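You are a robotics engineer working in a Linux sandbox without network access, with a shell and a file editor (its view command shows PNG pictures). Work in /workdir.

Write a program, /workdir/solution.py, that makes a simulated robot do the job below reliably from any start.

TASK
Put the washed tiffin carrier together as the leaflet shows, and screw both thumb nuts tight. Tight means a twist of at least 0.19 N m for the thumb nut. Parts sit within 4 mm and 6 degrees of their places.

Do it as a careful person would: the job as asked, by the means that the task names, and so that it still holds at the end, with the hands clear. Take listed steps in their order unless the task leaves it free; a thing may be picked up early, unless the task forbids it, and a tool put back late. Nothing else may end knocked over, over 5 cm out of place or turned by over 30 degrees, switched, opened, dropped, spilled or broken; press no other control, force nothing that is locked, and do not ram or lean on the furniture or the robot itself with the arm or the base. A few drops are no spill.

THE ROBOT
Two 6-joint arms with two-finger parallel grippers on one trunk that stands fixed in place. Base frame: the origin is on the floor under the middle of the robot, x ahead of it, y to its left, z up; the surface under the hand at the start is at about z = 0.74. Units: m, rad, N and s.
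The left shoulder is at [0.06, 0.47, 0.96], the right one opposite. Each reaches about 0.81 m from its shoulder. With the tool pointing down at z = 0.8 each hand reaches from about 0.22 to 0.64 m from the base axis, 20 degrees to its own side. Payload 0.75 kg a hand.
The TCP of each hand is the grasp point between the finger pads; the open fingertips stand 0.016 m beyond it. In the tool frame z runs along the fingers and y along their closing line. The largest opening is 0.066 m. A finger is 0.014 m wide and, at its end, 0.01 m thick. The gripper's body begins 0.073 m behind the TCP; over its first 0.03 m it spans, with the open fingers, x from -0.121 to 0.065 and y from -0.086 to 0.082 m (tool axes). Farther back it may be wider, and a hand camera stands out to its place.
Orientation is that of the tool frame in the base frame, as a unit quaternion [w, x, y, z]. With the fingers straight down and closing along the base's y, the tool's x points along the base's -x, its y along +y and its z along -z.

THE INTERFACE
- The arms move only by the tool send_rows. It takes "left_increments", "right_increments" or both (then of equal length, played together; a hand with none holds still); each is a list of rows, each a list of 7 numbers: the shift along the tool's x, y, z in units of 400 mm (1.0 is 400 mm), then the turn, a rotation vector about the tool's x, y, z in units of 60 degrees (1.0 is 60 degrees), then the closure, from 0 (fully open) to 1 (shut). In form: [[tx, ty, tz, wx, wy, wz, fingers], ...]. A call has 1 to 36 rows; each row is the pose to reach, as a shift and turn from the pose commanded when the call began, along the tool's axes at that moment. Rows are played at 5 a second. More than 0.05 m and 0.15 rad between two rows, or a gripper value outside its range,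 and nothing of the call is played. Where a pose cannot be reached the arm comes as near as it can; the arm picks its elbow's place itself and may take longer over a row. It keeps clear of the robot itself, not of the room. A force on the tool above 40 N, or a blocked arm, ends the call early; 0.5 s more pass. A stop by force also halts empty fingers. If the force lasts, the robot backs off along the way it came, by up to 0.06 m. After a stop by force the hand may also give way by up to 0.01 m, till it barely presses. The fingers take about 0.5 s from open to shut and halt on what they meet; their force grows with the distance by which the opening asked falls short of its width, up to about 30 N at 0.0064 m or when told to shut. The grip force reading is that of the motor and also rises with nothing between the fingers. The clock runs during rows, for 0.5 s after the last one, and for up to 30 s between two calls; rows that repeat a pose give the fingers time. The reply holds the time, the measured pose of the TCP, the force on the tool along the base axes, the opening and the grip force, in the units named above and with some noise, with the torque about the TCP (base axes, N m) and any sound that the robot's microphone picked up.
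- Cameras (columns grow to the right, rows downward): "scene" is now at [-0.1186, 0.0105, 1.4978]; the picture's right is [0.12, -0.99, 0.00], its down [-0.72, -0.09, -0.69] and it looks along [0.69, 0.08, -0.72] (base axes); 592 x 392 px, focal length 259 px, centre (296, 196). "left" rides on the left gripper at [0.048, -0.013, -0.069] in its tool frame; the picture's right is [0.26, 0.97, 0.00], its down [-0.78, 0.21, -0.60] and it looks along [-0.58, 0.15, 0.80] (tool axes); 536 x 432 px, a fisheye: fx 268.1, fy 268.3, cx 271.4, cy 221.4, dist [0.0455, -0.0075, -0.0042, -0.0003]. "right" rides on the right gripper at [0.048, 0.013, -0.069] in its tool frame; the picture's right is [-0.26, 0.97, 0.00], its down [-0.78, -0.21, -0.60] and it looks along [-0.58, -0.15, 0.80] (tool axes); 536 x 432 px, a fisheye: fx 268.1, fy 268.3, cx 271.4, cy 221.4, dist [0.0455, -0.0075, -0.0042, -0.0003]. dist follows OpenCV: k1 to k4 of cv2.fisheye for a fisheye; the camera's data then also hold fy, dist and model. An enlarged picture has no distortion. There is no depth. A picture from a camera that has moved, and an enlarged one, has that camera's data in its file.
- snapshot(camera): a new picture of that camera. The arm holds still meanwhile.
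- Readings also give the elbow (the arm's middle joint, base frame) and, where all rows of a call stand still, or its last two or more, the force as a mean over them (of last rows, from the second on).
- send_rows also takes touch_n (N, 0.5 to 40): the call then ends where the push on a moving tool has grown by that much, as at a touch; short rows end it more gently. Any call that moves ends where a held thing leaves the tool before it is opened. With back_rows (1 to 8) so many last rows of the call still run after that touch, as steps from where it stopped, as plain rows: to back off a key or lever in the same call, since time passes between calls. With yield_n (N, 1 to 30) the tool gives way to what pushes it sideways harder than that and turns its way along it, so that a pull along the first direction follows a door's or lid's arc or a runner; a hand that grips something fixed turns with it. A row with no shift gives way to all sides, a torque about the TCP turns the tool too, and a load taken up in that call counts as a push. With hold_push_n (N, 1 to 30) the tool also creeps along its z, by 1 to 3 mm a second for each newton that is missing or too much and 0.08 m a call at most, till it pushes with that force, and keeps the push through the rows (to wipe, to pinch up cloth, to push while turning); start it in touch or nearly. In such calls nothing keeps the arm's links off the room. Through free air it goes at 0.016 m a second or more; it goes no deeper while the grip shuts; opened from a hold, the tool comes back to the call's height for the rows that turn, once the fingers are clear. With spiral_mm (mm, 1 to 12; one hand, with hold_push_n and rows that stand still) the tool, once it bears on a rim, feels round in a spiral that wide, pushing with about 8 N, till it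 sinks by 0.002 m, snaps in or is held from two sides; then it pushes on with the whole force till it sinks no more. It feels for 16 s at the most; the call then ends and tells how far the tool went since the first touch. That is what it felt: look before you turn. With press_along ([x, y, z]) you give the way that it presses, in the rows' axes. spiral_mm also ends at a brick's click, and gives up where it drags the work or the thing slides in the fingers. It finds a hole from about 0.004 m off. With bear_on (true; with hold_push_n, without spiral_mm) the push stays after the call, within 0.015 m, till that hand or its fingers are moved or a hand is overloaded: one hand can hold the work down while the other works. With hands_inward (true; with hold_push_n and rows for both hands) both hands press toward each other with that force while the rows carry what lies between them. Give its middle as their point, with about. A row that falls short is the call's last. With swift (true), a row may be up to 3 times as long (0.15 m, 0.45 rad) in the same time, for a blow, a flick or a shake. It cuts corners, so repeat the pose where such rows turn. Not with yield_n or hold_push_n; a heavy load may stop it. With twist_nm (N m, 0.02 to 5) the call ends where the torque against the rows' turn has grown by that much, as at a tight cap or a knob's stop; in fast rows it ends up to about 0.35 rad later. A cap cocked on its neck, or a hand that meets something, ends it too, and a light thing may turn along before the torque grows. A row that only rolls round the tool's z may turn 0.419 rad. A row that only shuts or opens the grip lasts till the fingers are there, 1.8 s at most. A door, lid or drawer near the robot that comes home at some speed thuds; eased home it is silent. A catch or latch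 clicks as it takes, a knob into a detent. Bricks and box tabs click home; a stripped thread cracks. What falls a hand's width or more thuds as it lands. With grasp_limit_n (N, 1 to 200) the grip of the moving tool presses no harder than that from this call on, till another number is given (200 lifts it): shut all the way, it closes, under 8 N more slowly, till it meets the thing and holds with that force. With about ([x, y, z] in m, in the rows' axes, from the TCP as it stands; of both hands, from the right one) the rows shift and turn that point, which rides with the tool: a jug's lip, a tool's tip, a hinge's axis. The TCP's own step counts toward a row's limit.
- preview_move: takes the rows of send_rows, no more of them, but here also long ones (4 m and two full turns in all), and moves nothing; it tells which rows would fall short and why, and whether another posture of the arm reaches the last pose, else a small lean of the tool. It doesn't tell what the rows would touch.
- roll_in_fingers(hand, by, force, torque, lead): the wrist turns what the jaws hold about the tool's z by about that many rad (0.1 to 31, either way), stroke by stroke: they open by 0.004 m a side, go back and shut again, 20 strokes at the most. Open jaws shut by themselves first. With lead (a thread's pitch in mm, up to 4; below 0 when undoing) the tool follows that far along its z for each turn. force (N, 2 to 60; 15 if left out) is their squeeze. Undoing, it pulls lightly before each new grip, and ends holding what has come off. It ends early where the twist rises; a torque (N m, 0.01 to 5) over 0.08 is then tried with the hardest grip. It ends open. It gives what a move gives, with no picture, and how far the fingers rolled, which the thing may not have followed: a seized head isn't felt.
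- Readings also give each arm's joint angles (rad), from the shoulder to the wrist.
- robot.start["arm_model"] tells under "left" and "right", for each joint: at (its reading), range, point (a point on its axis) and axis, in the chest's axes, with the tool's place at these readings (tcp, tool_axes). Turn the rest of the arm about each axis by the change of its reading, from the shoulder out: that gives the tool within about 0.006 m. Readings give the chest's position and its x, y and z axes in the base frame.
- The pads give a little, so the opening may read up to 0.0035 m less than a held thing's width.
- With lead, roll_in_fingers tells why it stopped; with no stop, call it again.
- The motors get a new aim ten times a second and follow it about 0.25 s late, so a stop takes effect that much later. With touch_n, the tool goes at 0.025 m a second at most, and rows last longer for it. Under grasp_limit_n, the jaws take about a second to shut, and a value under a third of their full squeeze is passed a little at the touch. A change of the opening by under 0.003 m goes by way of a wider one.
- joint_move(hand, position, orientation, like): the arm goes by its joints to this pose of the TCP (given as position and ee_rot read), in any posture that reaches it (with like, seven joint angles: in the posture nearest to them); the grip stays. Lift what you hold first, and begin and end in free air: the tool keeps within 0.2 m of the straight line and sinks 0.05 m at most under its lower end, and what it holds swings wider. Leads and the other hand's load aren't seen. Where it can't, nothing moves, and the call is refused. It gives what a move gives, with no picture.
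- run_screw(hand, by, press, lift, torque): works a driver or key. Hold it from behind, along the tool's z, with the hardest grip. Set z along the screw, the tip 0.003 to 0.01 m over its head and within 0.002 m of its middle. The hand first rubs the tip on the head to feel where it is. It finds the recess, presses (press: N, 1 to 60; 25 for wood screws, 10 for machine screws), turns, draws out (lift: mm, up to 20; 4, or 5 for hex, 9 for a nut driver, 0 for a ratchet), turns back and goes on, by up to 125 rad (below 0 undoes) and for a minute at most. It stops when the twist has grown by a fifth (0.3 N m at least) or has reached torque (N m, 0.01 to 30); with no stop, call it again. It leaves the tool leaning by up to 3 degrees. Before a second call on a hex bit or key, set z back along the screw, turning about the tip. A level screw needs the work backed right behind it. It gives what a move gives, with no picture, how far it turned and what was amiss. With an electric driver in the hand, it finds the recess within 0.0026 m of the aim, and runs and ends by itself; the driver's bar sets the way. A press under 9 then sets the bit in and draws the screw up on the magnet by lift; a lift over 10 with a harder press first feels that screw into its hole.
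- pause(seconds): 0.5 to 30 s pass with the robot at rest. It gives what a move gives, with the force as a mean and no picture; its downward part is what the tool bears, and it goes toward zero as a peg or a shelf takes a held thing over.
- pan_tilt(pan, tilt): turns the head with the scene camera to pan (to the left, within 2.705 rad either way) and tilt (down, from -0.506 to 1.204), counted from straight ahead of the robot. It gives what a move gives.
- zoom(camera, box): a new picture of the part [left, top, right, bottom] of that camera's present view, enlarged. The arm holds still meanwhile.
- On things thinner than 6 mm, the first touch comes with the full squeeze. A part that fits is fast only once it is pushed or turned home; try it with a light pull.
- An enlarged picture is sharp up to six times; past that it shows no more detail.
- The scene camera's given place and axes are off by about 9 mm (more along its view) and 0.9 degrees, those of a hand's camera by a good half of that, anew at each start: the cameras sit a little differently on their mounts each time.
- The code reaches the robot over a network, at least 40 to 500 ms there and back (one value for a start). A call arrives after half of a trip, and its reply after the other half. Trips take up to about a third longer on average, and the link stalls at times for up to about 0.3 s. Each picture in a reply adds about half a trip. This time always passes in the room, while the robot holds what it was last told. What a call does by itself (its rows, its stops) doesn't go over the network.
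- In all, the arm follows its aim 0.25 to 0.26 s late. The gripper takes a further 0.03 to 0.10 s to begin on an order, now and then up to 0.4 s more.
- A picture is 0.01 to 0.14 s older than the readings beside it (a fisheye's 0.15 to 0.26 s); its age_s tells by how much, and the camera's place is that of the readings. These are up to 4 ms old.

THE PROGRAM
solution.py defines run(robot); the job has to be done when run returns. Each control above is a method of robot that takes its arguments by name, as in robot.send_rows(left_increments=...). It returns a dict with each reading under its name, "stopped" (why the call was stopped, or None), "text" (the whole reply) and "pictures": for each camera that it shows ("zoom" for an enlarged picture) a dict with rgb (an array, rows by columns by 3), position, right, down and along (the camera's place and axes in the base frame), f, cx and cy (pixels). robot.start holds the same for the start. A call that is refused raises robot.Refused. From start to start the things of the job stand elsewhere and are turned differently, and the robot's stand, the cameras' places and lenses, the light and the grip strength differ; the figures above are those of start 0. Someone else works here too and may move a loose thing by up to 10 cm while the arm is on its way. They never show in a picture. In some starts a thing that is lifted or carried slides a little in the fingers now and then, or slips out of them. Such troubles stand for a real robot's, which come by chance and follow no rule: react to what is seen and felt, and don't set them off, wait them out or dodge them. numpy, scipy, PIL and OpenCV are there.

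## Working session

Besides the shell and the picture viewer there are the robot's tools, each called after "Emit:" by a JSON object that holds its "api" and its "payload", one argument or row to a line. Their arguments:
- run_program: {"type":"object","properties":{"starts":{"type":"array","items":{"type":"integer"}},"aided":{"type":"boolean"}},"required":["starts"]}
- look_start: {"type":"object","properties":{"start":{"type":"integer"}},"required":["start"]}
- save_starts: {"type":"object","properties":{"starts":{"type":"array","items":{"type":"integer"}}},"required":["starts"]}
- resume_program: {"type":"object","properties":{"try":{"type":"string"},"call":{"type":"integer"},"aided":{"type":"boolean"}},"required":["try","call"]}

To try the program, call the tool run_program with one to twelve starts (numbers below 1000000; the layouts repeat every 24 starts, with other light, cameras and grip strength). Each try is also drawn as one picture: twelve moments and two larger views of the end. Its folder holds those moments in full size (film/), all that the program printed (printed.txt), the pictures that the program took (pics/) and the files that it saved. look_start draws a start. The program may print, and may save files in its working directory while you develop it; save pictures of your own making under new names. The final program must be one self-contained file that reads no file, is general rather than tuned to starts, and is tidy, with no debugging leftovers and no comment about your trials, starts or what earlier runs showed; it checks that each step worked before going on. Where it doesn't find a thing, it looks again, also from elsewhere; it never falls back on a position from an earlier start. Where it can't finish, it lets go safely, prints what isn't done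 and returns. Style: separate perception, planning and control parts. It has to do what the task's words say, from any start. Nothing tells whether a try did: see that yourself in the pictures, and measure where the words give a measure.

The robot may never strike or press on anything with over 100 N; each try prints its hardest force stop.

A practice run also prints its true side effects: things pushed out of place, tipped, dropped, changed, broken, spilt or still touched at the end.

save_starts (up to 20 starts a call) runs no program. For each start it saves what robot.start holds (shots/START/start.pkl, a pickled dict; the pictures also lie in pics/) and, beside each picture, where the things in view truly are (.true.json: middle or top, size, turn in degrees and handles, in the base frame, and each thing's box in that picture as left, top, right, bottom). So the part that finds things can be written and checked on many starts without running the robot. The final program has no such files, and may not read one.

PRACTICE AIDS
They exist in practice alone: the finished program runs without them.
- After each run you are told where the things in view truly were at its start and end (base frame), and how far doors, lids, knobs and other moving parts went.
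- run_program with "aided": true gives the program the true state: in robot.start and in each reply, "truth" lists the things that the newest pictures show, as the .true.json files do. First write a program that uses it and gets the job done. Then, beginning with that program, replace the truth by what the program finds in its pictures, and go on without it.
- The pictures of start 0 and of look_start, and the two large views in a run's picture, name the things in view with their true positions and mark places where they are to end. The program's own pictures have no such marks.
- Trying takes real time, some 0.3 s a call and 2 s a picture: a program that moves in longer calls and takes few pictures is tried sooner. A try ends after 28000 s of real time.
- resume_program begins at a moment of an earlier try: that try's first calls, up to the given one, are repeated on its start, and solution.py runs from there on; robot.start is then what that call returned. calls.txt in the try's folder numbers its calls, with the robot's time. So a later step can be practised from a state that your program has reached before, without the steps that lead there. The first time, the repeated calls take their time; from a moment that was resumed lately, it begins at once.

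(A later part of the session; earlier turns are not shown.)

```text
truly, at the start (base frame, m): carrier frame middle [0.421, -0.17, 0.841], turned -89.0 degrees; food tin middle [0.575, -0.439, 0.777], turned 91.0 degrees; food tin middle [0.358, 0.133, 0.777], turned -111.0 degrees; food tin middle [0.546, 0.144, 0.777], turned 105.0 degrees; tin lid middle [0.383, -0.481, 0.766], turned 1.0 degrees; carrying handle middle [0.597, -0.064, 0.786], turned -128.0 degrees; thumb nut middle [0.528, -0.273, 0.758], turned 76.0 degrees; thumb nut middle [0.267, -0.271, 0.758], turned 50.0 degrees; brown draining board middle [0.441, -0.17, 0.745], turned -89.0 degrees
truly, at the end (base frame, m): carrier frame middle [0.354, -0.038, 0.841], turned -96.0 degrees; food tin middle [0.355, -0.037, 0.783], turned 83.0 degrees; food tin middle [0.355, -0.038, 0.833], turned -97.0 degrees; food tin middle [0.355, -0.037, 0.883], turned 84.0 degrees; tin lid middle [0.355, -0.036, 0.921], turned -48.0 degrees; carrying handle middle [0.354, -0.037, 0.951], turned -97.0 degrees; thumb nut middle [0.346, -0.111, 0.928], turned 144.0 degrees; thumb nut middle [0.362, 0.036, 0.928], turned 40.0 degrees; brown draining board middle [0.441, -0.17, 0.745], turned -89.0 degrees
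e [(1, 85, 0, 8)] [0.81, 0.61] 48
   plan frame [(1, 22, 0, 1)] [0.0, 4.79] 48
   plan frame [(1, 22, 0, 3), (1, 22, 3, 1)] [0.0, 0.3, 0.3, 4.79] 622
   plan frame [(1, 22, 0, 3), (1, 22, 3, 3), (1, 22, 3, 1)] [0.0, 0.3, 0.3, 0.3, 0.3, 4.79] 796
   plan frame [(1, 22, 0, 1)] [0.0, 4.79] 48
   plan frame [(1, 22, 0, 3), (1, 22, 3, 1)] [0.0, 0.3, 0.3, 4.79] 622
   plan frame [(1, 22, 0, 3), (1, 22, 3, 3), (1, 22, 3, 1)] [0.0, 0.3, 0.3, 0.3, 0.3, 4.79] 796
   plan frame [(1, 0, 0, 1)] [0.0, 4.79] 2
   plan frame [(1, 0, 0, 3), (1, 23, 3, 3), (1, 23, 3, 1)] [0.0, 0.3, 0.3, 0.3, 0.3, 4.79] 1138
   plan nut [(1, 77, 0, 15)] [0.06, 0.93] 158
   plan nut [(1, 44, 0, 17)] [0.12, 0.16] 62
   plan nut [(1, 45, 0, 5)] [0.12, 0.16] 66
   plan nut [(1, 102, 0, 1)] [0.07, 0.93] 158
   plan nut [(1, 77, 0, 15)] [0.06, 0.93] 158
   plan nut [(1, 44, 0, 17)] [0.12, 0.16] 62
   plan handle [(1, 85, 0, 1)] [0.79, 0.31] 3
   plan tin [(1, 115, 0, 2)] [0.0, 0.02] 3
   plan tin [(1, 0, 0, 2)] [0.0, 0.03] 2
   watch 474 1.4 [-0.23  0.13  0.05]
   plan tin [(0, 104, 0, 1)] [0.03, 0.1] 3
   plan tin [(0, 0, 0, 1)] [0.0, 0.08] 2
   watch 515 1.31 [-0.29 -0.1   0.05]
   plan tin [(0, 118, 0, 2)] [0.14, 0.09] 3
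   plan tin [(0, 0, 0, 2)] [0.0, 0.09] 2
   watch 515 1.31 [-0.29 -0.1   0.05]
   plan lid [(1, 46, 0, 16)] [0.03, 0.03] 13
   plan lid [(1, 0, 0, 16)] [0.0, 0.02] 2
   watch 522 1.44 [-0.24  0.09  0.09]
   plan handle [(1, 85, 0, 1)] [0.77, 0.31] 3
   plan handle [(1, 0, 0, 1)] [0.0, 0.15] 2
   watch 474 1.41 [-0.23  0.13  0.05]
   plan nut [(1, 77, 0, 15)] [0.05, 0.94] 171
   plan nut [(1, 165, 0, 21)] [0.11, 0.19] 74
   plan nut [(1, 15, 0, 7)] [0.12, 0.19] 91
   plan nut [(1, 102, 0, 1)] [0.07, 0.94] 171
   plan nut [(1, 77, 0, 15)] [0.05, 0.94] 171
   plan nut [(1, 0, 0, 15)] [0.0, 4.93] 9
   plan nut [(1, 0, 0, 313), (1, 43, 313, 5)] [0.0, 0.34, 0.35, 0.93] 1182
   plan nut [(1, 77, 0, 15)] [0.05, 0.93] 171
   plan nut [(1, 0, 0, 15)] [0.0, 4.92] 9
   plan nut [(1, 0, 0, 313), (1, 78, 313, 15)] [0.0, 0.34, 0.35, 0.93] 1181
   plan nut [(1, 77, 0, 15)] [0.05, 0.93] 171
   plan nut [(1, 0, 0, 15)] [0.0, 0.87] 7
   watch 506 1.19 [-0.21  0.08  0.04]
   watch 478 1.46 [-0.26 -0.15  0.05]
   plan nut [(1, 165, 0, 21)] [0.11, 0.19] 74
   plan nut [(1, 102, 0, 1)] [0.07, 1.03] 184
   plan nut [(1, 165, 0, 21)] [0.11, 0.19] 74
   plan nut [(1, 0, 0, 21)] [0.0, 0.3] 5
   watch 442 1.63 [-0.23  0.2   0.05]
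   watch 442 1.65 [-0.23  0.2   0.05]
   watch 450 1.62 [-0.19 -0.16  0.09]

start 86: the program ran to its end; ended at 1741 s after 864 calls; force stops 0; side effects: none; picture: runs/032_start86/film.png
truly, at the start (base frame, m): carrier frame middle [0.452, -0.013, 0.841], turned -103.0 degrees; food tin middle [0.566, -0.256, 0.777], turned -2.0 degrees; food tin middle [0.334, 0.337, 0.777], turned -168.0 degrees; food tin middle [0.555, 0.266, 0.777], turned -96.0 degrees; tin lid middle [0.361, -0.24, 0.766], turned -108.0 degrees; carrying handle middle [0.607, 0.065, 0.786], turned 60.0 degrees; thumb nut middle [0.264, 0.033, 0.75], turned 59.0 degrees; thumb nut middle [0.335, -0.063, 0.758], turned -97.0 degrees; brown draining board middle [0.456, 0.062, 0.745], turned -90.0 degrees
truly, at the end (base frame, m): carrier frame middle [0.387, -0.005, 0.841], turned -113.0 degrees; food tin middle [0.387, -0.005, 0.783], turned 67.0 degrees; food tin middle [0.387, -0.005, 0.833], turned -114.0 degrees; food tin middle [0.387, -0.004, 0.883], turned -113.0 degrees; tin lid middle [0.388, -0.003, 0.921], turned 154.0 degrees; carrying handle middle [0.387, -0.004, 0.951], turned 68.0 degrees; thumb nut middle [0.416, 0.063, 0.927], turned -140.0 degrees; thumb nut middle [0.358, -0.074, 0.927], turned -141.0 degrees; brown draining board middle [0.456, 0.062, 0.745], turned -90.0 degrees; tiffin carrier leaflet middle [0.793, -0.071, 0.873], turned -92.0 degrees
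 7, 0, 2)] [0.79, 0.38] 10
   plan handle [(1, 58, 0, 1)] [0.44, 0.78] 12
   plan handle [(1, 57, 0, 1)] [0.44, 0.15] 3
   plan handle [(1, 60, 0, 1)] [0.44, 0.2] 3
   plan handle [(1, 33, 0, 1)] [0.63, 0.23] 6
   plan handle [(1, 9, 0, 1)] [0.46, 0.83] 8
   plan handle [(1, 56, 0, 1)] [0.4, 0.16] 4
   plan handle [(1, 56, 0, 1)] [0.17, 0.16] 3
   plan handle [(1, 57, 0, 1)] [0.18, 0.15] 3
   plan handle [(1, 32, 0, 1)] [0.15, 0.15] 3
   plan handle [(1, 32, 0, 1)] [0.19, 0.15] 3
   plan handle [(1, 32, 0, 1)] [0.36, 0.15] 3
   plan handle [(0, 8, 0, 6)] [1.11, 0.54] 28
   plan tin [(1, 105, 0, 1)] [0.26, 0.1] 6
   plan tin [(1, 0, 0, 1)] [0.0, 0.15] 2
   watch 511 1.28 [-0.25  0.09  0.05]
   plan tin [(0, 103, 0, 1)] [0.03, 0.05] 3
   plan tin [(0, 0, 0, 1)] [0.0, 0.03] 2
   watch 474 1.44 [-0.23 -0.13  0.05]
   plan tin [(0, 104, 0, 1)] [0.04, 0.03] 3
   plan tin [(0, 0, 0, 1)] [0.0, 0.02] 2
   watch 474 1.44 [-0.23 -0.13  0.05]
   plan lid [(1, 25, 0, 15)] [0.03, 0.2] 13
   plan lid [(1, 0, 0, 14)] [0.0, 0.16] 2
   watch 515 1.35 [-0.29  0.1   0.05]
   plan handle [(0, 9, 0, 1)] [1.09, 0.26] 3
   plan handle [(0, 0, 0, 1)] [0.0, 0.11] 2
Trouble: the left arm was stopped: stopped in row 9 (left hand): the held thing left the tool; the commanded pose is now the measured one
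   likely handle [(0.82, 90), (0.73, 1), (0.68, 92), (0.64, 89)]
  handle sweep 0.00 fit 0.82 [0.574 0.025 0.763] 90
   likely nut [(0.85, 0), (0.85, 0), (0.0, 45), (0.75, 45), (0.43, 45)]
  nut sweep 0.00 fit 0.85 [0.43  0.213 0.75 ] 0
  nut sweep 0.00 fit 0.84 [ 0.311 -0.11   0.75 ] 0
   plan handle [(1, 215, 0, 153), (1, 174, 153, 1)] [1.22, 1.24, 1.04, 0.82] 229
   plan handle [(1, 0, 0, 13), (1, 174, 13, 1)] [0.0, 0.7, 1.14, 0.99] 157
   plan handle [(1, 171, 0, 1)] [0.37, 1.28] 12
   plan handle [(1, 0, 0, 1)] [0.0, 1.12] 2
   watch 478 1.48 [-0.26  0.15  0.05]
   plan nut [(0, 104, 0, 1)] [0.0, 0.22] 67
   plan nut [(1, 16, 0, 20)] [0.2, 0.41] 77
   plan nut [(0, 104, 0, 1)] [0.0, 0.22] 67
   plan nut [(0, 0, 0, 1)] [0.0, 0.4] 5
   watch 442 1.73 [-0.23 -0.2   0.05]
   watch 454 1.76 [-0.22 -0.19  0.11]
   plan nut [(1, 16, 0, 19)] [0.2, 0.43] 78
   plan nut [(1, 16, 0, 19)] [0.2, 0.43] 78
   plan nut [(1, 0, 0, 20)] [0.0, 0.47] 8
   watch 478 1.47 [-0.26  0.15  0.05]
   watch 478 1.35 [-0.26  0.15  0.05]
   watch 453 2.78 [-0.22 -0.19  0.11]
Trouble: the left arm was stopped: stopped in row 2 (left hand): the held thing left the tool; the commanded pose is now the measured one

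start 88: the program ran to its end; ended at 1312 s after 723 calls; force stops 0; side effects: none; picture: runs/032_start88/film.png
truly, at the start (base frame, m): carrier frame middle [0.505, -0.036, 0.841], turned 0.0 degrees; food tin middle [0.586, -0.262, 0.777], turned -122.0 degrees; food tin middle [0.324, 0.319, 0.777], turned 54.0 degrees; food tin middle [0.554, 0.35, 0.777], turned 84.0 degrees; tin lid middle [0.31, -0.137, 0.766], turned 174.0 degrees; carrying handle middle [0.653, 0.111, 0.776], turned -93.0 degrees; thumb nut middle [0.265, 0.104, 0.751], turned -82.0 degrees; thumb nut middle [0.327, 0.167, 0.758], turned 163.0 degrees; brown draining board middle [0.455, 0.04, 0.745], turned -90.0 degrees
truly, at the end (base frame, m): carrier frame middle [0.39, -0.001, 0.841], turned 81.0 degrees; food tin middle [0.391, -0.001, 0.783], turned -98.0 degrees; food tin middle [0.391, -0.002, 0.833], turned -99.0 degrees; food tin middle [0.392, -0.001, 0.883], turned 81.0 degrees; tin lid middle [0.392, -0.001, 0.921], turned -149.0 degrees; carrying handle middle [0.391, 0.0, 0.951], turned -99.0 degrees; thumb nut middle [0.379, -0.075, 0.927], turned -46.0 degrees; thumb nut middle [0.401, 0.072, 0.928], turned 157.0 degrees; brown draining board middle [0.455, 0.04, 0.745], turned -90.0 degrees; tiffin carrier leaflet middle [0.81, 0.01, 0.873], turned -93.0 degrees
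  plan handle [(1, 17, 0, 2)] [0.1, 0.13] 3
   plan handle [(1, 17, 0, 2)] [0.1, 0.13] 3
   plan handle [(1, 56, 0, 1)] [0.72, 0.15] 6
   plan handle [(1, 56, 0, 1)] [0.63, 0.15] 6
   plan handle [(1, 56, 0, 1)] [0.26, 0.15] 3
   plan handle [(1, 32, 0, 1)] [0.26, 0.13] 3
   plan handle [(1, 33, 0, 1)] [0.31, 0.21] 4
   plan handle [(1, 36, 0, 1)] [0.45, 0.28] 4
   plan handle [(0, 56, 0, 2)] [0.4, 0.15] 4
   plan handle [(0, 19, 0, 1)] [0.59, 0.12] 4
   plan handle [(0, 18, 0, 1)] [0.31, 0.13] 4
   plan handle [(0, 19, 0, 1)] [0.24, 0.12] 3
   plan handle [(0, 43, 0, 1)] [0.25, 0.15] 3
   plan handle [(0, 43, 0, 1)] [0.23, 0.15] 3
   plan handle [(1, 16, 0, 2)] [0.12, 0.21] 7
   plan handle [(1, 16, 0, 2)] [0.22, 0.21] 4
   plan handle [(1, 32, 0, 1)] [0.13, 0.13] 3
   plan handle [(1, 57, 0, 1)] [0.14, 0.14] 3
   plan handle [(1, 57, 0, 1)] [0.15, 0.14] 4
   plan handle [(1, 32, 0, 1)] [0.1, 0.13] 3
   plan handle [(0, 51, 0, 6)] [1.11, 0.67] 27
   plan tin [(1, 105, 0, 1)] [0.07, 0.08] 3
   plan tin [(1, 0, 0, 1)] [0.0, 0.09] 2
   watch 486 1.51 [-0.22  0.13  0.09]
   plan tin [(0, 118, 0, 2)] [0.04, 0.04] 3
   plan tin [(0, 0, 0, 2)] [0.0, 0.02] 2
   watch 474 1.44 [-0.23 -0.13  0.05]
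   plan tin [(0, 104, 0, 1)] [0.04, 0.04] 3
   plan tin [(0, 0, 0, 1)] [0.0, 0.02] 2
   watch 474 1.44 [-0.23 -0.13  0.05]
   plan lid [(1, 70, 0, 23)] [0.11, 0.14] 27
   plan lid [(1, 0, 0, 22)] [0.0, 0.11] 2
   watch 486 1.53 [-0.22  0.13  0.09]
   plan handle [(0, 51, 0, 1)] [1.1, 0.38] 3
   plan handle [(0, 0, 0, 1)] [0.0, 0.2] 2
   watch 474 1.44 [-0.23 -0.13  0.05]
   plan nut [(0, 105, 0, 13)] [0.0, 0.32] 111
   plan nut [(1, 166, 0, 10)] [0.05, 0.45] 99
   plan nut [(1, 195, 0, 11)] [1.47, 6.6] 547
   plan nut [(0, 105, 0, 13)] [0.0, 0.32] 111
   plan nut [(0, 0, 0, 13)] [0.0, 0.36] 4
   watch 454 1.72 [-0.22 -0.19  0.11]
   watch 454 1.73 [-0.22 -0.19  0.11]
   plan nut [(1, 166, 0, 10)] [0.05, 0.45] 74
   plan nut [(1, 166, 0, 10)] [0.05, 0.45] 74
   likely nut [(0.83, 0), (0.54, 91)]
  nut sweep 0.00 fit 0.57 [ 0.309 -0.391  0.74 ] 0
  nut sweep 0.00 fit 0.51 [ 0.236 -0.34   0.753] 89
Trouble: the nut is not where it was
   likely nut [(0.85, 0), (0.27, 45), (0.3, 45)]
  nut sweep 0.00 fit 0.84 [ 0.31  -0.392  0.74 ] 0
   plan nut [(1, 136, 0, 12)] [0.05, 0.42] 62
   plan nut [(1, 136, 0, 12)] [0.05, 0.42] 62
   plan nut [(1, 0, 0, 11)] [0.0, 0.39] 5
   watch 454 1.7 [-0.22  0.19  0.11]
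   watch 454 1.7 [-0.22  0.19  0.11]
   watch 454 1.78 [-0.22 -0.19  0.11]

start 89: the program ran to its end; ended at 1619 s after 848 calls; force stops 0; side effects: none; picture: runs/032_start89/film.png
truly, at the start (base frame, m): carrier frame middle [0.382, 0.037, 0.841], turned -90.0 degrees; food tin middle [0.558, -0.191, 0.777], turned -101.0 degrees; food tin middle [0.294, 0.342, 0.777], turned 177.0 degrees; food tin middle [0.488, 0.324, 0.777], turned -59.0 degrees; tin lid middle [0.294, -0.201, 0.766], turned -5.0 degrees; carrying handle middle [0.541, 0.045, 0.786], turned -54.0 degrees; thumb nut middle [0.473, 0.161, 0.758], turned 66.0 degrees; thumb nut middle [0.212, -0.058, 0.751], turned 38.0 degrees; brown draining board middle [0.402, 0.037, 0.745], turned -90.0 degrees
truly, at the end (base frame, m): carrier frame middle [0.375, 0.016, 0.841], turned -96.0 degrees; food tin middle [0.375, 0.017, 0.783], turned -95.0 degrees; food tin middle [0.375, 0.016, 0.833], turned -95.0 degrees; food tin middle [0.376, 0.016, 0.883], turned -95.0 degrees; tin lid middle [0.376, 0.017, 0.921], turned -99.0 degrees; carrying handle middle [0.376, 0.017, 0.951], turned -95.0 degrees; thumb nut middle [0.382, 0.09, 0.928], turned 167.0 degrees; thumb nut middle [0.368, -0.058, 0.927], turned 110.0 degrees; brown draining board middle [0.402, 0.037, 0.745], turned -90.0 degrees; tiffin carrier leaflet middle [0.769, 0.013, 0.873], turned -88.0 degrees
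plan nut [(0, 180, 0, 2)] [1.16, 7.16] 672
   plan nut [(0, 72, 0, 17)] [1.35, 1.15] 584
   plan nut [(0, 15, 0, 19)] [0.17, 0.18] 75
   plan nut [(1, 16, 0, 20)] [0.27, 0.42] 91
   plan handle [(0, 72, 0, 1)] [0.7, 0.37] 8
   plan tin [(1, 105, 0, 1)] [0.08, 0.12] 3
   plan tin [(1, 0, 0, 1)] [0.0, 0.13] 2
   watch 515 1.34 [-0.29  0.1   0.05]
   plan tin [(0, 103, 0, 1)] [0.03, 0.05] 3
   plan tin [(0, 0, 0, 1)] [0.0, 0.02] 2
   watch 474 1.43 [-0.23 -0.13  0.05]
Trouble: the tin did not go on to the rods
   likely tin [(0.78, 0), (0.56, 1), (0.41, 1), (0.54, 12)]
  tin sweep 0.00 fit 0.81 [0.495 0.339 0.75 ] 0
   likely lid [(0.86, 0)]
  lid sweep 0.00 fit 0.86 [ 0.306 -0.189  0.75 ] 0
   likely nut [(0.85, 0), (0.48, 32)]
  nut sweep 0.00 fit 0.84 [ 0.29  -0.091  0.75 ] 0
   plan tin [(0, 0, 0, 1)] [0.0, 0.33] 19
   likely tin [(0.77, 0), (0.78, 0), (0.54, 1)]
  tin sweep 0.00 fit 0.82 [0.495 0.339 0.75 ] 0
  tin sweep 0.00 fit 0.79 [0.29  0.169 0.751] 0
   likely lid [(0.86, 0)]
  lid sweep 0.00 fit 0.86 [ 0.306 -0.189  0.75 ] 0
   likely handle [(0.84, 1), (0.68, 90), (0.86, 90), (0.23, 90)]
  handle sweep 0.00 fit 0.09 [0.182 0.367 0.753] 90
  handle sweep 0.00 fit 0.79 [0.552 0.06  0.75 ] 0
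   likely nut [(0.85, 0), (0.85, 0), (0.29, 45)]
  nut sweep 0.00 fit 0.84 [ 0.29  -0.091  0.75 ] 0
  nut sweep 0.00 fit 0.84 [0.482 0.176 0.75 ] 0
   plan tin [(0, 104, 0, 1)] [0.04, 0.03] 5
   plan tin [(0, 0, 0, 1)] [0.0, 0.02] 2
   watch 474 1.42 [-0.23 -0.13  0.05]
   plan tin [(0, 88, 0, 2)] [0.03, 0.04] 3
   plan tin [(0, 0, 0, 2)] [0.0, 0.02] 2
   watch 474 1.42 [-0.23 -0.13  0.05]
   plan lid [(1, 47, 0, 13)] [0.04, 0.21] 13
   plan lid [(1, 0, 0, 13)] [0.0, 0.14] 2
   watch 514 1.38 [-0.29  0.1   0.05]
   plan handle [(0, 72, 0, 1)] [0.68, 0.37] 8
   plan handle [(0, 0, 0, 1)] [0.0, 0.18] 2
   watch 474 1.42 [-0.23 -0.13  0.05]
   plan nut [(0, 72, 0, 17)] [1.39, 1.17] 634
   plan nut [(0, 13, 0, 20)] [0.12, 6.85] 634
   plan nut [(1, 16, 0, 20)] [0.29, 0.43] 81
   plan nut [(0, 15, 0, 19)] [0.16, 0.21] 75
   plan nut [(1, 16, 0, 20)] [0.29, 0.43] 81
   plan nut [(1, 0, 0, 20)] [0.0, 0.42] 6
   watch 490 1.61 [-0.25  0.15  0.11]
   watch 490 1.61 [-0.25  0.15  0.11]
   plan nut [(0, 180, 0, 2)] [1.15, 7.02] 606
   plan nut [(0, 15, 0, 19)] [0.16, 0.24] 87
   plan nut [(0, 15, 0, 19)] [0.16, 0.24] 87
   plan nut [(0, 0, 0, 19)] [0.0, 0.37] 6
   watch 442 1.75 [-0.23 -0.2   0.05]
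   watch 454 1.75 [-0.22 -0.19  0.11]
   watch 450 1.6 [-0.19  0.16  0.09]

start 90: the program ran to its end; ended at 1382 s after 703 calls; force stops 0; side effects: none; picture: runs/032_start90/film.png
truly, at the start (base frame, m): carrier frame middle [0.382, -0.12, 0.841], turned -91.0 degrees; food tin middle [0.52, -0.337, 0.777], turned 66.0 degrees; food tin middle [0.284, 0.14, 0.777], turned -132.0 degrees; food tin middle [0.516, 0.094, 0.777], turned -173.0 degrees; tin lid middle [0.315, -0.38, 0.766], turned -87.0 degrees; carrying handle middle [0.51, -0.088, 0.786], turned -93.0 degrees; thumb nut middle [0.234, -0.239, 0.758], turned -109.0 degrees; thumb nut middle [0.253, -0.158, 0.758], turned -124.0 degrees; brown draining board middle [0.402, -0.12, 0.745], turned -91.0 degrees; tiffin carrier leaflet middle [0.738, -0.038, 0.873], turned -93.0 degrees
truly, at the end (base frame, m): carrier frame middle [0.351, -0.024, 0.841], turned -98.0 degrees; food tin middle [0.352, -0.024, 0.783], turned 82.0 degrees; food tin middle [0.351, -0.025, 0.833], turned -98.0 degrees; food tin middle [0.351, -0.024, 0.883], turned 83.0 degrees; tin lid middle [0.351, -0.024, 0.921], turned 127.0 degrees; carrying handle middle [0.352, -0.023, 0.951], turned -97.0 degrees; thumb nut middle [0.341, -0.097, 0.927], turned 135.0 degrees; thumb nut middle [0.361, 0.049, 0.928], turned -105.0 degrees; brown draining board middle [0.402, -0.12, 0.745], turned -91.0 degrees; tiffin carrier leaflet middle [0.738, -0.038, 0.873], turned -93.0 degrees
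, 19)] [1.48, 0.66] 111
   plan nut [(0, 76, 0, 2)] [0.05, 0.42] 77
   plan nut [(1, 77, 0, 15)] [0.05, 1.3] 261
   plan nut [(1, 72, 0, 3)] [0.23, 1.3] 326
   plan nut [(0, 135, 0, 11)] [0.07, 0.25] 76
   plan nut [(1, 12, 0, 7)] [0.05, 1.3] 262
   plan nut [(0, 10, 0, 36)] [1.12, 0.52] 496
   plan handle [(1, 60, 0, 1)] [0.24, 0.2] 4
   plan frame [(1, 22, 0, 1)] [0.0, 0.3] 16
   plan frame [(1, 22, 0, 1)] [0.0, 0.3] 16
   plan frame [(1, 0, 0, 1)] [0.0, 0.3] 2
   plan nut [(1, 136, 0, 11)] [0.05, 1.98] 472
   plan nut [(1, 104, 0, 13)] [0.1, 0.17] 54
   plan nut [(1, 136, 0, 12)] [0.05, 0.42] 104
   plan nut [(1, 47, 0, 17)] [0.29, 1.2] 330
   plan nut [(1, 136, 0, 12)] [0.05, 0.42] 104
   plan nut [(1, 47, 0, 17)] [0.29, 1.2] 330
   plan nut [(1, 17, 0, 19)] [5.03, 1.2] 376
   plan nut [(0, 165, 0, 9)] [0.17, 0.27] 90
   plan nut [(1, 77, 0, 15)] [0.05, 1.2] 212
   plan nut [(0, 11, 0, 19)] [1.05, 0.66] 107
   plan nut [(0, 76, 0, 2)] [0.05, 0.42] 64
   plan nut [(1, 77, 0, 15)] [0.05, 1.2] 212
   plan nut [(1, 72, 0, 3)] [0.17, 1.2] 267
   plan nut [(0, 135, 0, 11)] [0.07, 0.27] 76
   plan nut [(1, 17, 0, 19)] [0.05, 1.2] 208
   plan nut [(0, 10, 0, 36)] [1.19, 0.52] 497
   plan handle [(1, 61, 0, 1)] [0.24, 0.2] 6
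   plan tin [(1, 101, 0, 1)] [0.0, 0.05] 3
   plan tin [(1, 0, 0, 1)] [0.0, 0.05] 2
   watch 474 1.37 [-0.23  0.13  0.05]
   plan tin [(0, 75, 0, 1)] [0.03, 0.33] 37
   plan tin [(0, 0, 0, 1)] [0.0, 0.31] 2
   watch 515 1.35 [-0.29 -0.1   0.05]
   plan tin [(0, 110, 0, 2)] [0.19, 0.37] 6
   plan tin [(0, 0, 0, 2)] [0.0, 0.2] 2
   watch 470 1.33 [-0.2  -0.11  0.04]
   plan lid [(1, 46, 0, 10)] [0.04, 0.03] 13
   plan lid [(1, 0, 0, 10)] [0.0, 0.02] 2
   watch 478 1.49 [-0.26  0.15  0.05]
   plan handle [(1, 61, 0, 1)] [0.24, 0.2] 6
   plan handle [(1, 0, 0, 1)] [0.0, 0.1] 2
   watch 474 1.37 [-0.23  0.13  0.05]
   plan nut [(1, 136, 0, 11)] [0.05, 2.0] 511
   plan nut [(1, 104, 0, 13)] [0.04, 0.18] 52
   plan nut [(1, 136, 0, 12)] [0.05, 0.43] 116
   plan nut [(1, 47, 0, 16)] [0.34, 1.27] 390
   plan nut [(1, 136, 0, 12)] [0.05, 0.43] 116
   plan nut [(1, 0, 0, 12)] [0.0, 0.4] 7
   watch 442 1.6 [-0.23  0.2   0.05]
   watch 442 1.62 [-0.23  0.2   0.05]
   plan nut [(1, 104, 0, 13)] [0.13, 0.42] 109
   plan nut [(1, 47, 0, 17)] [0.65, 1.08] 424
   plan nut [(1, 47, 0, 17)] [0.65, 1.08] 424
   plan nut [(1, 0, 0, 17)] [0.0, 0.94] 6
   watch 511 1.2 [-0.25  0.09  0.05]
   watch 478 1.54 [-0.26 -0.15  0.05]
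   watch 417 1.95 [-0.19  0.22  0.11]

start 95: the program ran to its end; ended at 1666 s after 816 calls; force stops 0; side effects: none; picture: runs/032_start95/film.png
truly, at the start (base frame, m): carrier frame middle [0.366, -0.175, 0.841], turned 0.0 degrees; food tin middle [0.524, -0.404, 0.777], turned -49.0 degrees; food tin middle [0.296, 0.175, 0.777], turned -97.0 degrees; food tin middle [0.564, 0.078, 0.777], turned 100.0 degrees; tin lid middle [0.313, -0.394, 0.766], turned -112.0 degrees; carrying handle middle [0.637, -0.136, 0.752], turned -87.0 degrees; thumb nut middle [0.24, -0.126, 0.758], turned -134.0 degrees; thumb nut middle [0.216, -0.27, 0.748], turned 143.0 degrees; brown draining board middle [0.409, -0.118, 0.745], turned -87.0 degrees; tiffin carrier leaflet middle [0.771, -0.025, 0.873], turned -88.0 degrees
truly, at the end (base frame, m): carrier frame middle [0.362, -0.024, 0.841], turned 80.0 degrees; food tin middle [0.362, -0.024, 0.784], turned -99.0 degrees; food tin middle [0.362, -0.025, 0.833], turned 80.0 degrees; food tin middle [0.361, -0.025, 0.883], turned 80.0 degrees; tin lid middle [0.36, -0.025, 0.921], turned 74.0 degrees; carrying handle middle [0.362, -0.024, 0.951], turned -100.0 degrees; thumb nut middle [0.349, -0.097, 0.927], turned 33.0 degrees; thumb nut middle [0.376, 0.048, 0.928], turned 67.0 degrees; brown draining board middle [0.409, -0.118, 0.745], turned -87.0 degrees; tiffin carrier leaflet middle [0.771, -0.025, 0.873], turned -88.0 degrees
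3
   plan handle [(1, 29, 0, 1)] [0.04, 0.1] 3
   plan handle [(1, 29, 0, 1)] [0.05, 0.1] 3
   plan handle [(1, 14, 0, 2)] [0.08, 0.1] 3
   plan handle [(1, 14, 0, 2)] [0.04, 0.1] 3
   plan handle [(1, 120, 0, 90), (0, 173, 90, 1)] [0.95, 1.18, 1.26, 1.12] 160
   plan handle [(1, 120, 0, 90), (0, 173, 90, 1)] [0.95, 1.18, 1.26, 1.12] 160
   plan handle [(1, 0, 0, 90), (0, 174, 90, 1)] [0.0, 0.88, 1.26, 1.12] 96
   plan handle [(0, 173, 0, 1)] [0.87, 1.12] 10
   plan handle [(0, 0, 0, 1)] [0.0, 0.83] 4
   plan frame [(1, 22, 0, 1)] [0.0, 0.3] 12
   plan frame [(1, 22, 0, 1)] [0.0, 0.3] 12
   plan frame [(1, 0, 0, 1)] [0.0, 0.3] 2
   plan nut [(1, 46, 0, 17)] [0.79, 2.14] 701
   plan nut [(1, 74, 0, 15)] [0.36, 0.16] 62
   plan nut [(0, 104, 0, 1)] [0.07, 0.27] 74
   plan nut [(1, 74, 0, 15)] [0.36, 0.16] 62
   plan nut [(0, 104, 0, 1)] [0.07, 0.27] 74
   plan handle [(0, 30, 0, 2)] [0.1, 0.15] 3
   plan tin [(1, 115, 0, 2)] [0.0, 0.06] 3
   plan tin [(1, 0, 0, 2)] [0.0, 0.06] 2
   watch 478 1.5 [-0.26  0.15  0.05]
   plan tin [(0, 63, 0, 2)] [0.1, 0.23] 21
   plan tin [(0, 0, 0, 2)] [0.0, 0.15] 2
   watch 478 1.44 [-0.26 -0.15  0.05]
   plan tin [(0, 122, 0, 2)] [0.42, 0.14] 3
   plan tin [(0, 0, 0, 2)] [0.0, 0.07] 2
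   watch 474 1.32 [-0.23 -0.13  0.05]
   plan lid [(1, 68, 0, 13)] [0.03, 0.03] 13
   plan lid [(1, 0, 0, 8)] [0.0, 0.02] 2
   watch 486 1.54 [-0.22  0.13  0.09]
   plan handle [(0, 30, 0, 2)] [0.1, 0.15] 3
Trouble: the left arm was stopped: stopped in row 9 (left hand): the held thing left the tool; the commanded pose is now the measured one
   likely handle [(0.81, 1), (0.62, 90)]
  handle sweep 0.00 fit 0.76 [0.474 0.312 0.739] 1
   likely nut [(0.85, 0), (0.79, 45), (0.4, 45), (0.32, 45)]
  nut sweep 0.00 fit 0.84 [ 0.24 -0.13  0.75] 0
  nut sweep 0.00 fit 0.68 [0.354 0.32  0.745] 45
   plan handle [(0, 42, 0, 1)] [0.26, 0.2] 3
   plan handle [(0, 0, 0, 1)] [0.0, 0.13] 2
   watch 474 1.32 [-0.23 -0.13  0.05]
   plan nut [(1, 76, 0, 15)] [0.76, 2.28] 715
   plan nut [(1, 74, 0, 15)] [0.21, 0.19] 72
   plan nut [(0, 15, 0, 19)] [0.08, 0.3] 100
   plan nut [(1, 74, 0, 15)] [0.21, 0.19] 72
   plan nut [(1, 0, 0, 15)] [0.0, 0.17] 4
   watch 442 1.73 [-0.23  0.2   0.05]
   watch 454 1.74 [-0.22  0.19  0.11]
   plan nut [(0, 76, 0, 2)] [0.05, 0.41] 64
   plan nut [(0, 76, 0, 2)] [0.05, 0.41] 64
   plan nut [(0, 0, 0, 2)] [0.0, 0.49] 7
   watch 438 1.61 [-0.2  -0.17  0.05]
   watch 490 1.66 [-0.25 -0.15  0.11]
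   watch 429 1.96 [-0.17  0.21  0.16]
```

```bash
cd /workdir; ls; ls dev; wc -l dev/p*.py
```

```text
dev
pics
runs
shots
solution.py
start0
tmp
__pycache__
a_dither.py
a_prof.py
base.py
bench.py
build.py
calib.py
dbg.py
devtools.py
ed.py
fake.py
header.txt
kin.py
lag.py
meas.py
mont.py
p1_geometry.py
p2_vision.py
p3_parts.py
p4_linkage.py
p5_arm.py
p6_scene.py
p7_eyes.py
p8_planner.py
p9_job.py
ramp.py
replay.py
shapes_param.py
snd.py
sol_dev.py
st.py
strokes.py
t_clear.py
t_exec.py
t_f.py
t_hand.py
t_level.py
t_nuts.py
t_plan.py
t_st.py
t_survey.py
t_trunk.py
t_why.py
tp.sh
tr.py
tr2.py
trunkgap.py
turns.py
x_dither.py
x_prof.py
x_spiral.py
   108 dev/p1_geometry.py
   442 dev/p2_vision.py
   188 dev/p3_parts.py
    83 dev/p4_linkage.py
   221 dev/p5_arm.py
   305 dev/p6_scene.py
   220 dev/p7_eyes.py
   413 dev/p8_planner.py
   474 dev/p9_job.py
  2454 total
```

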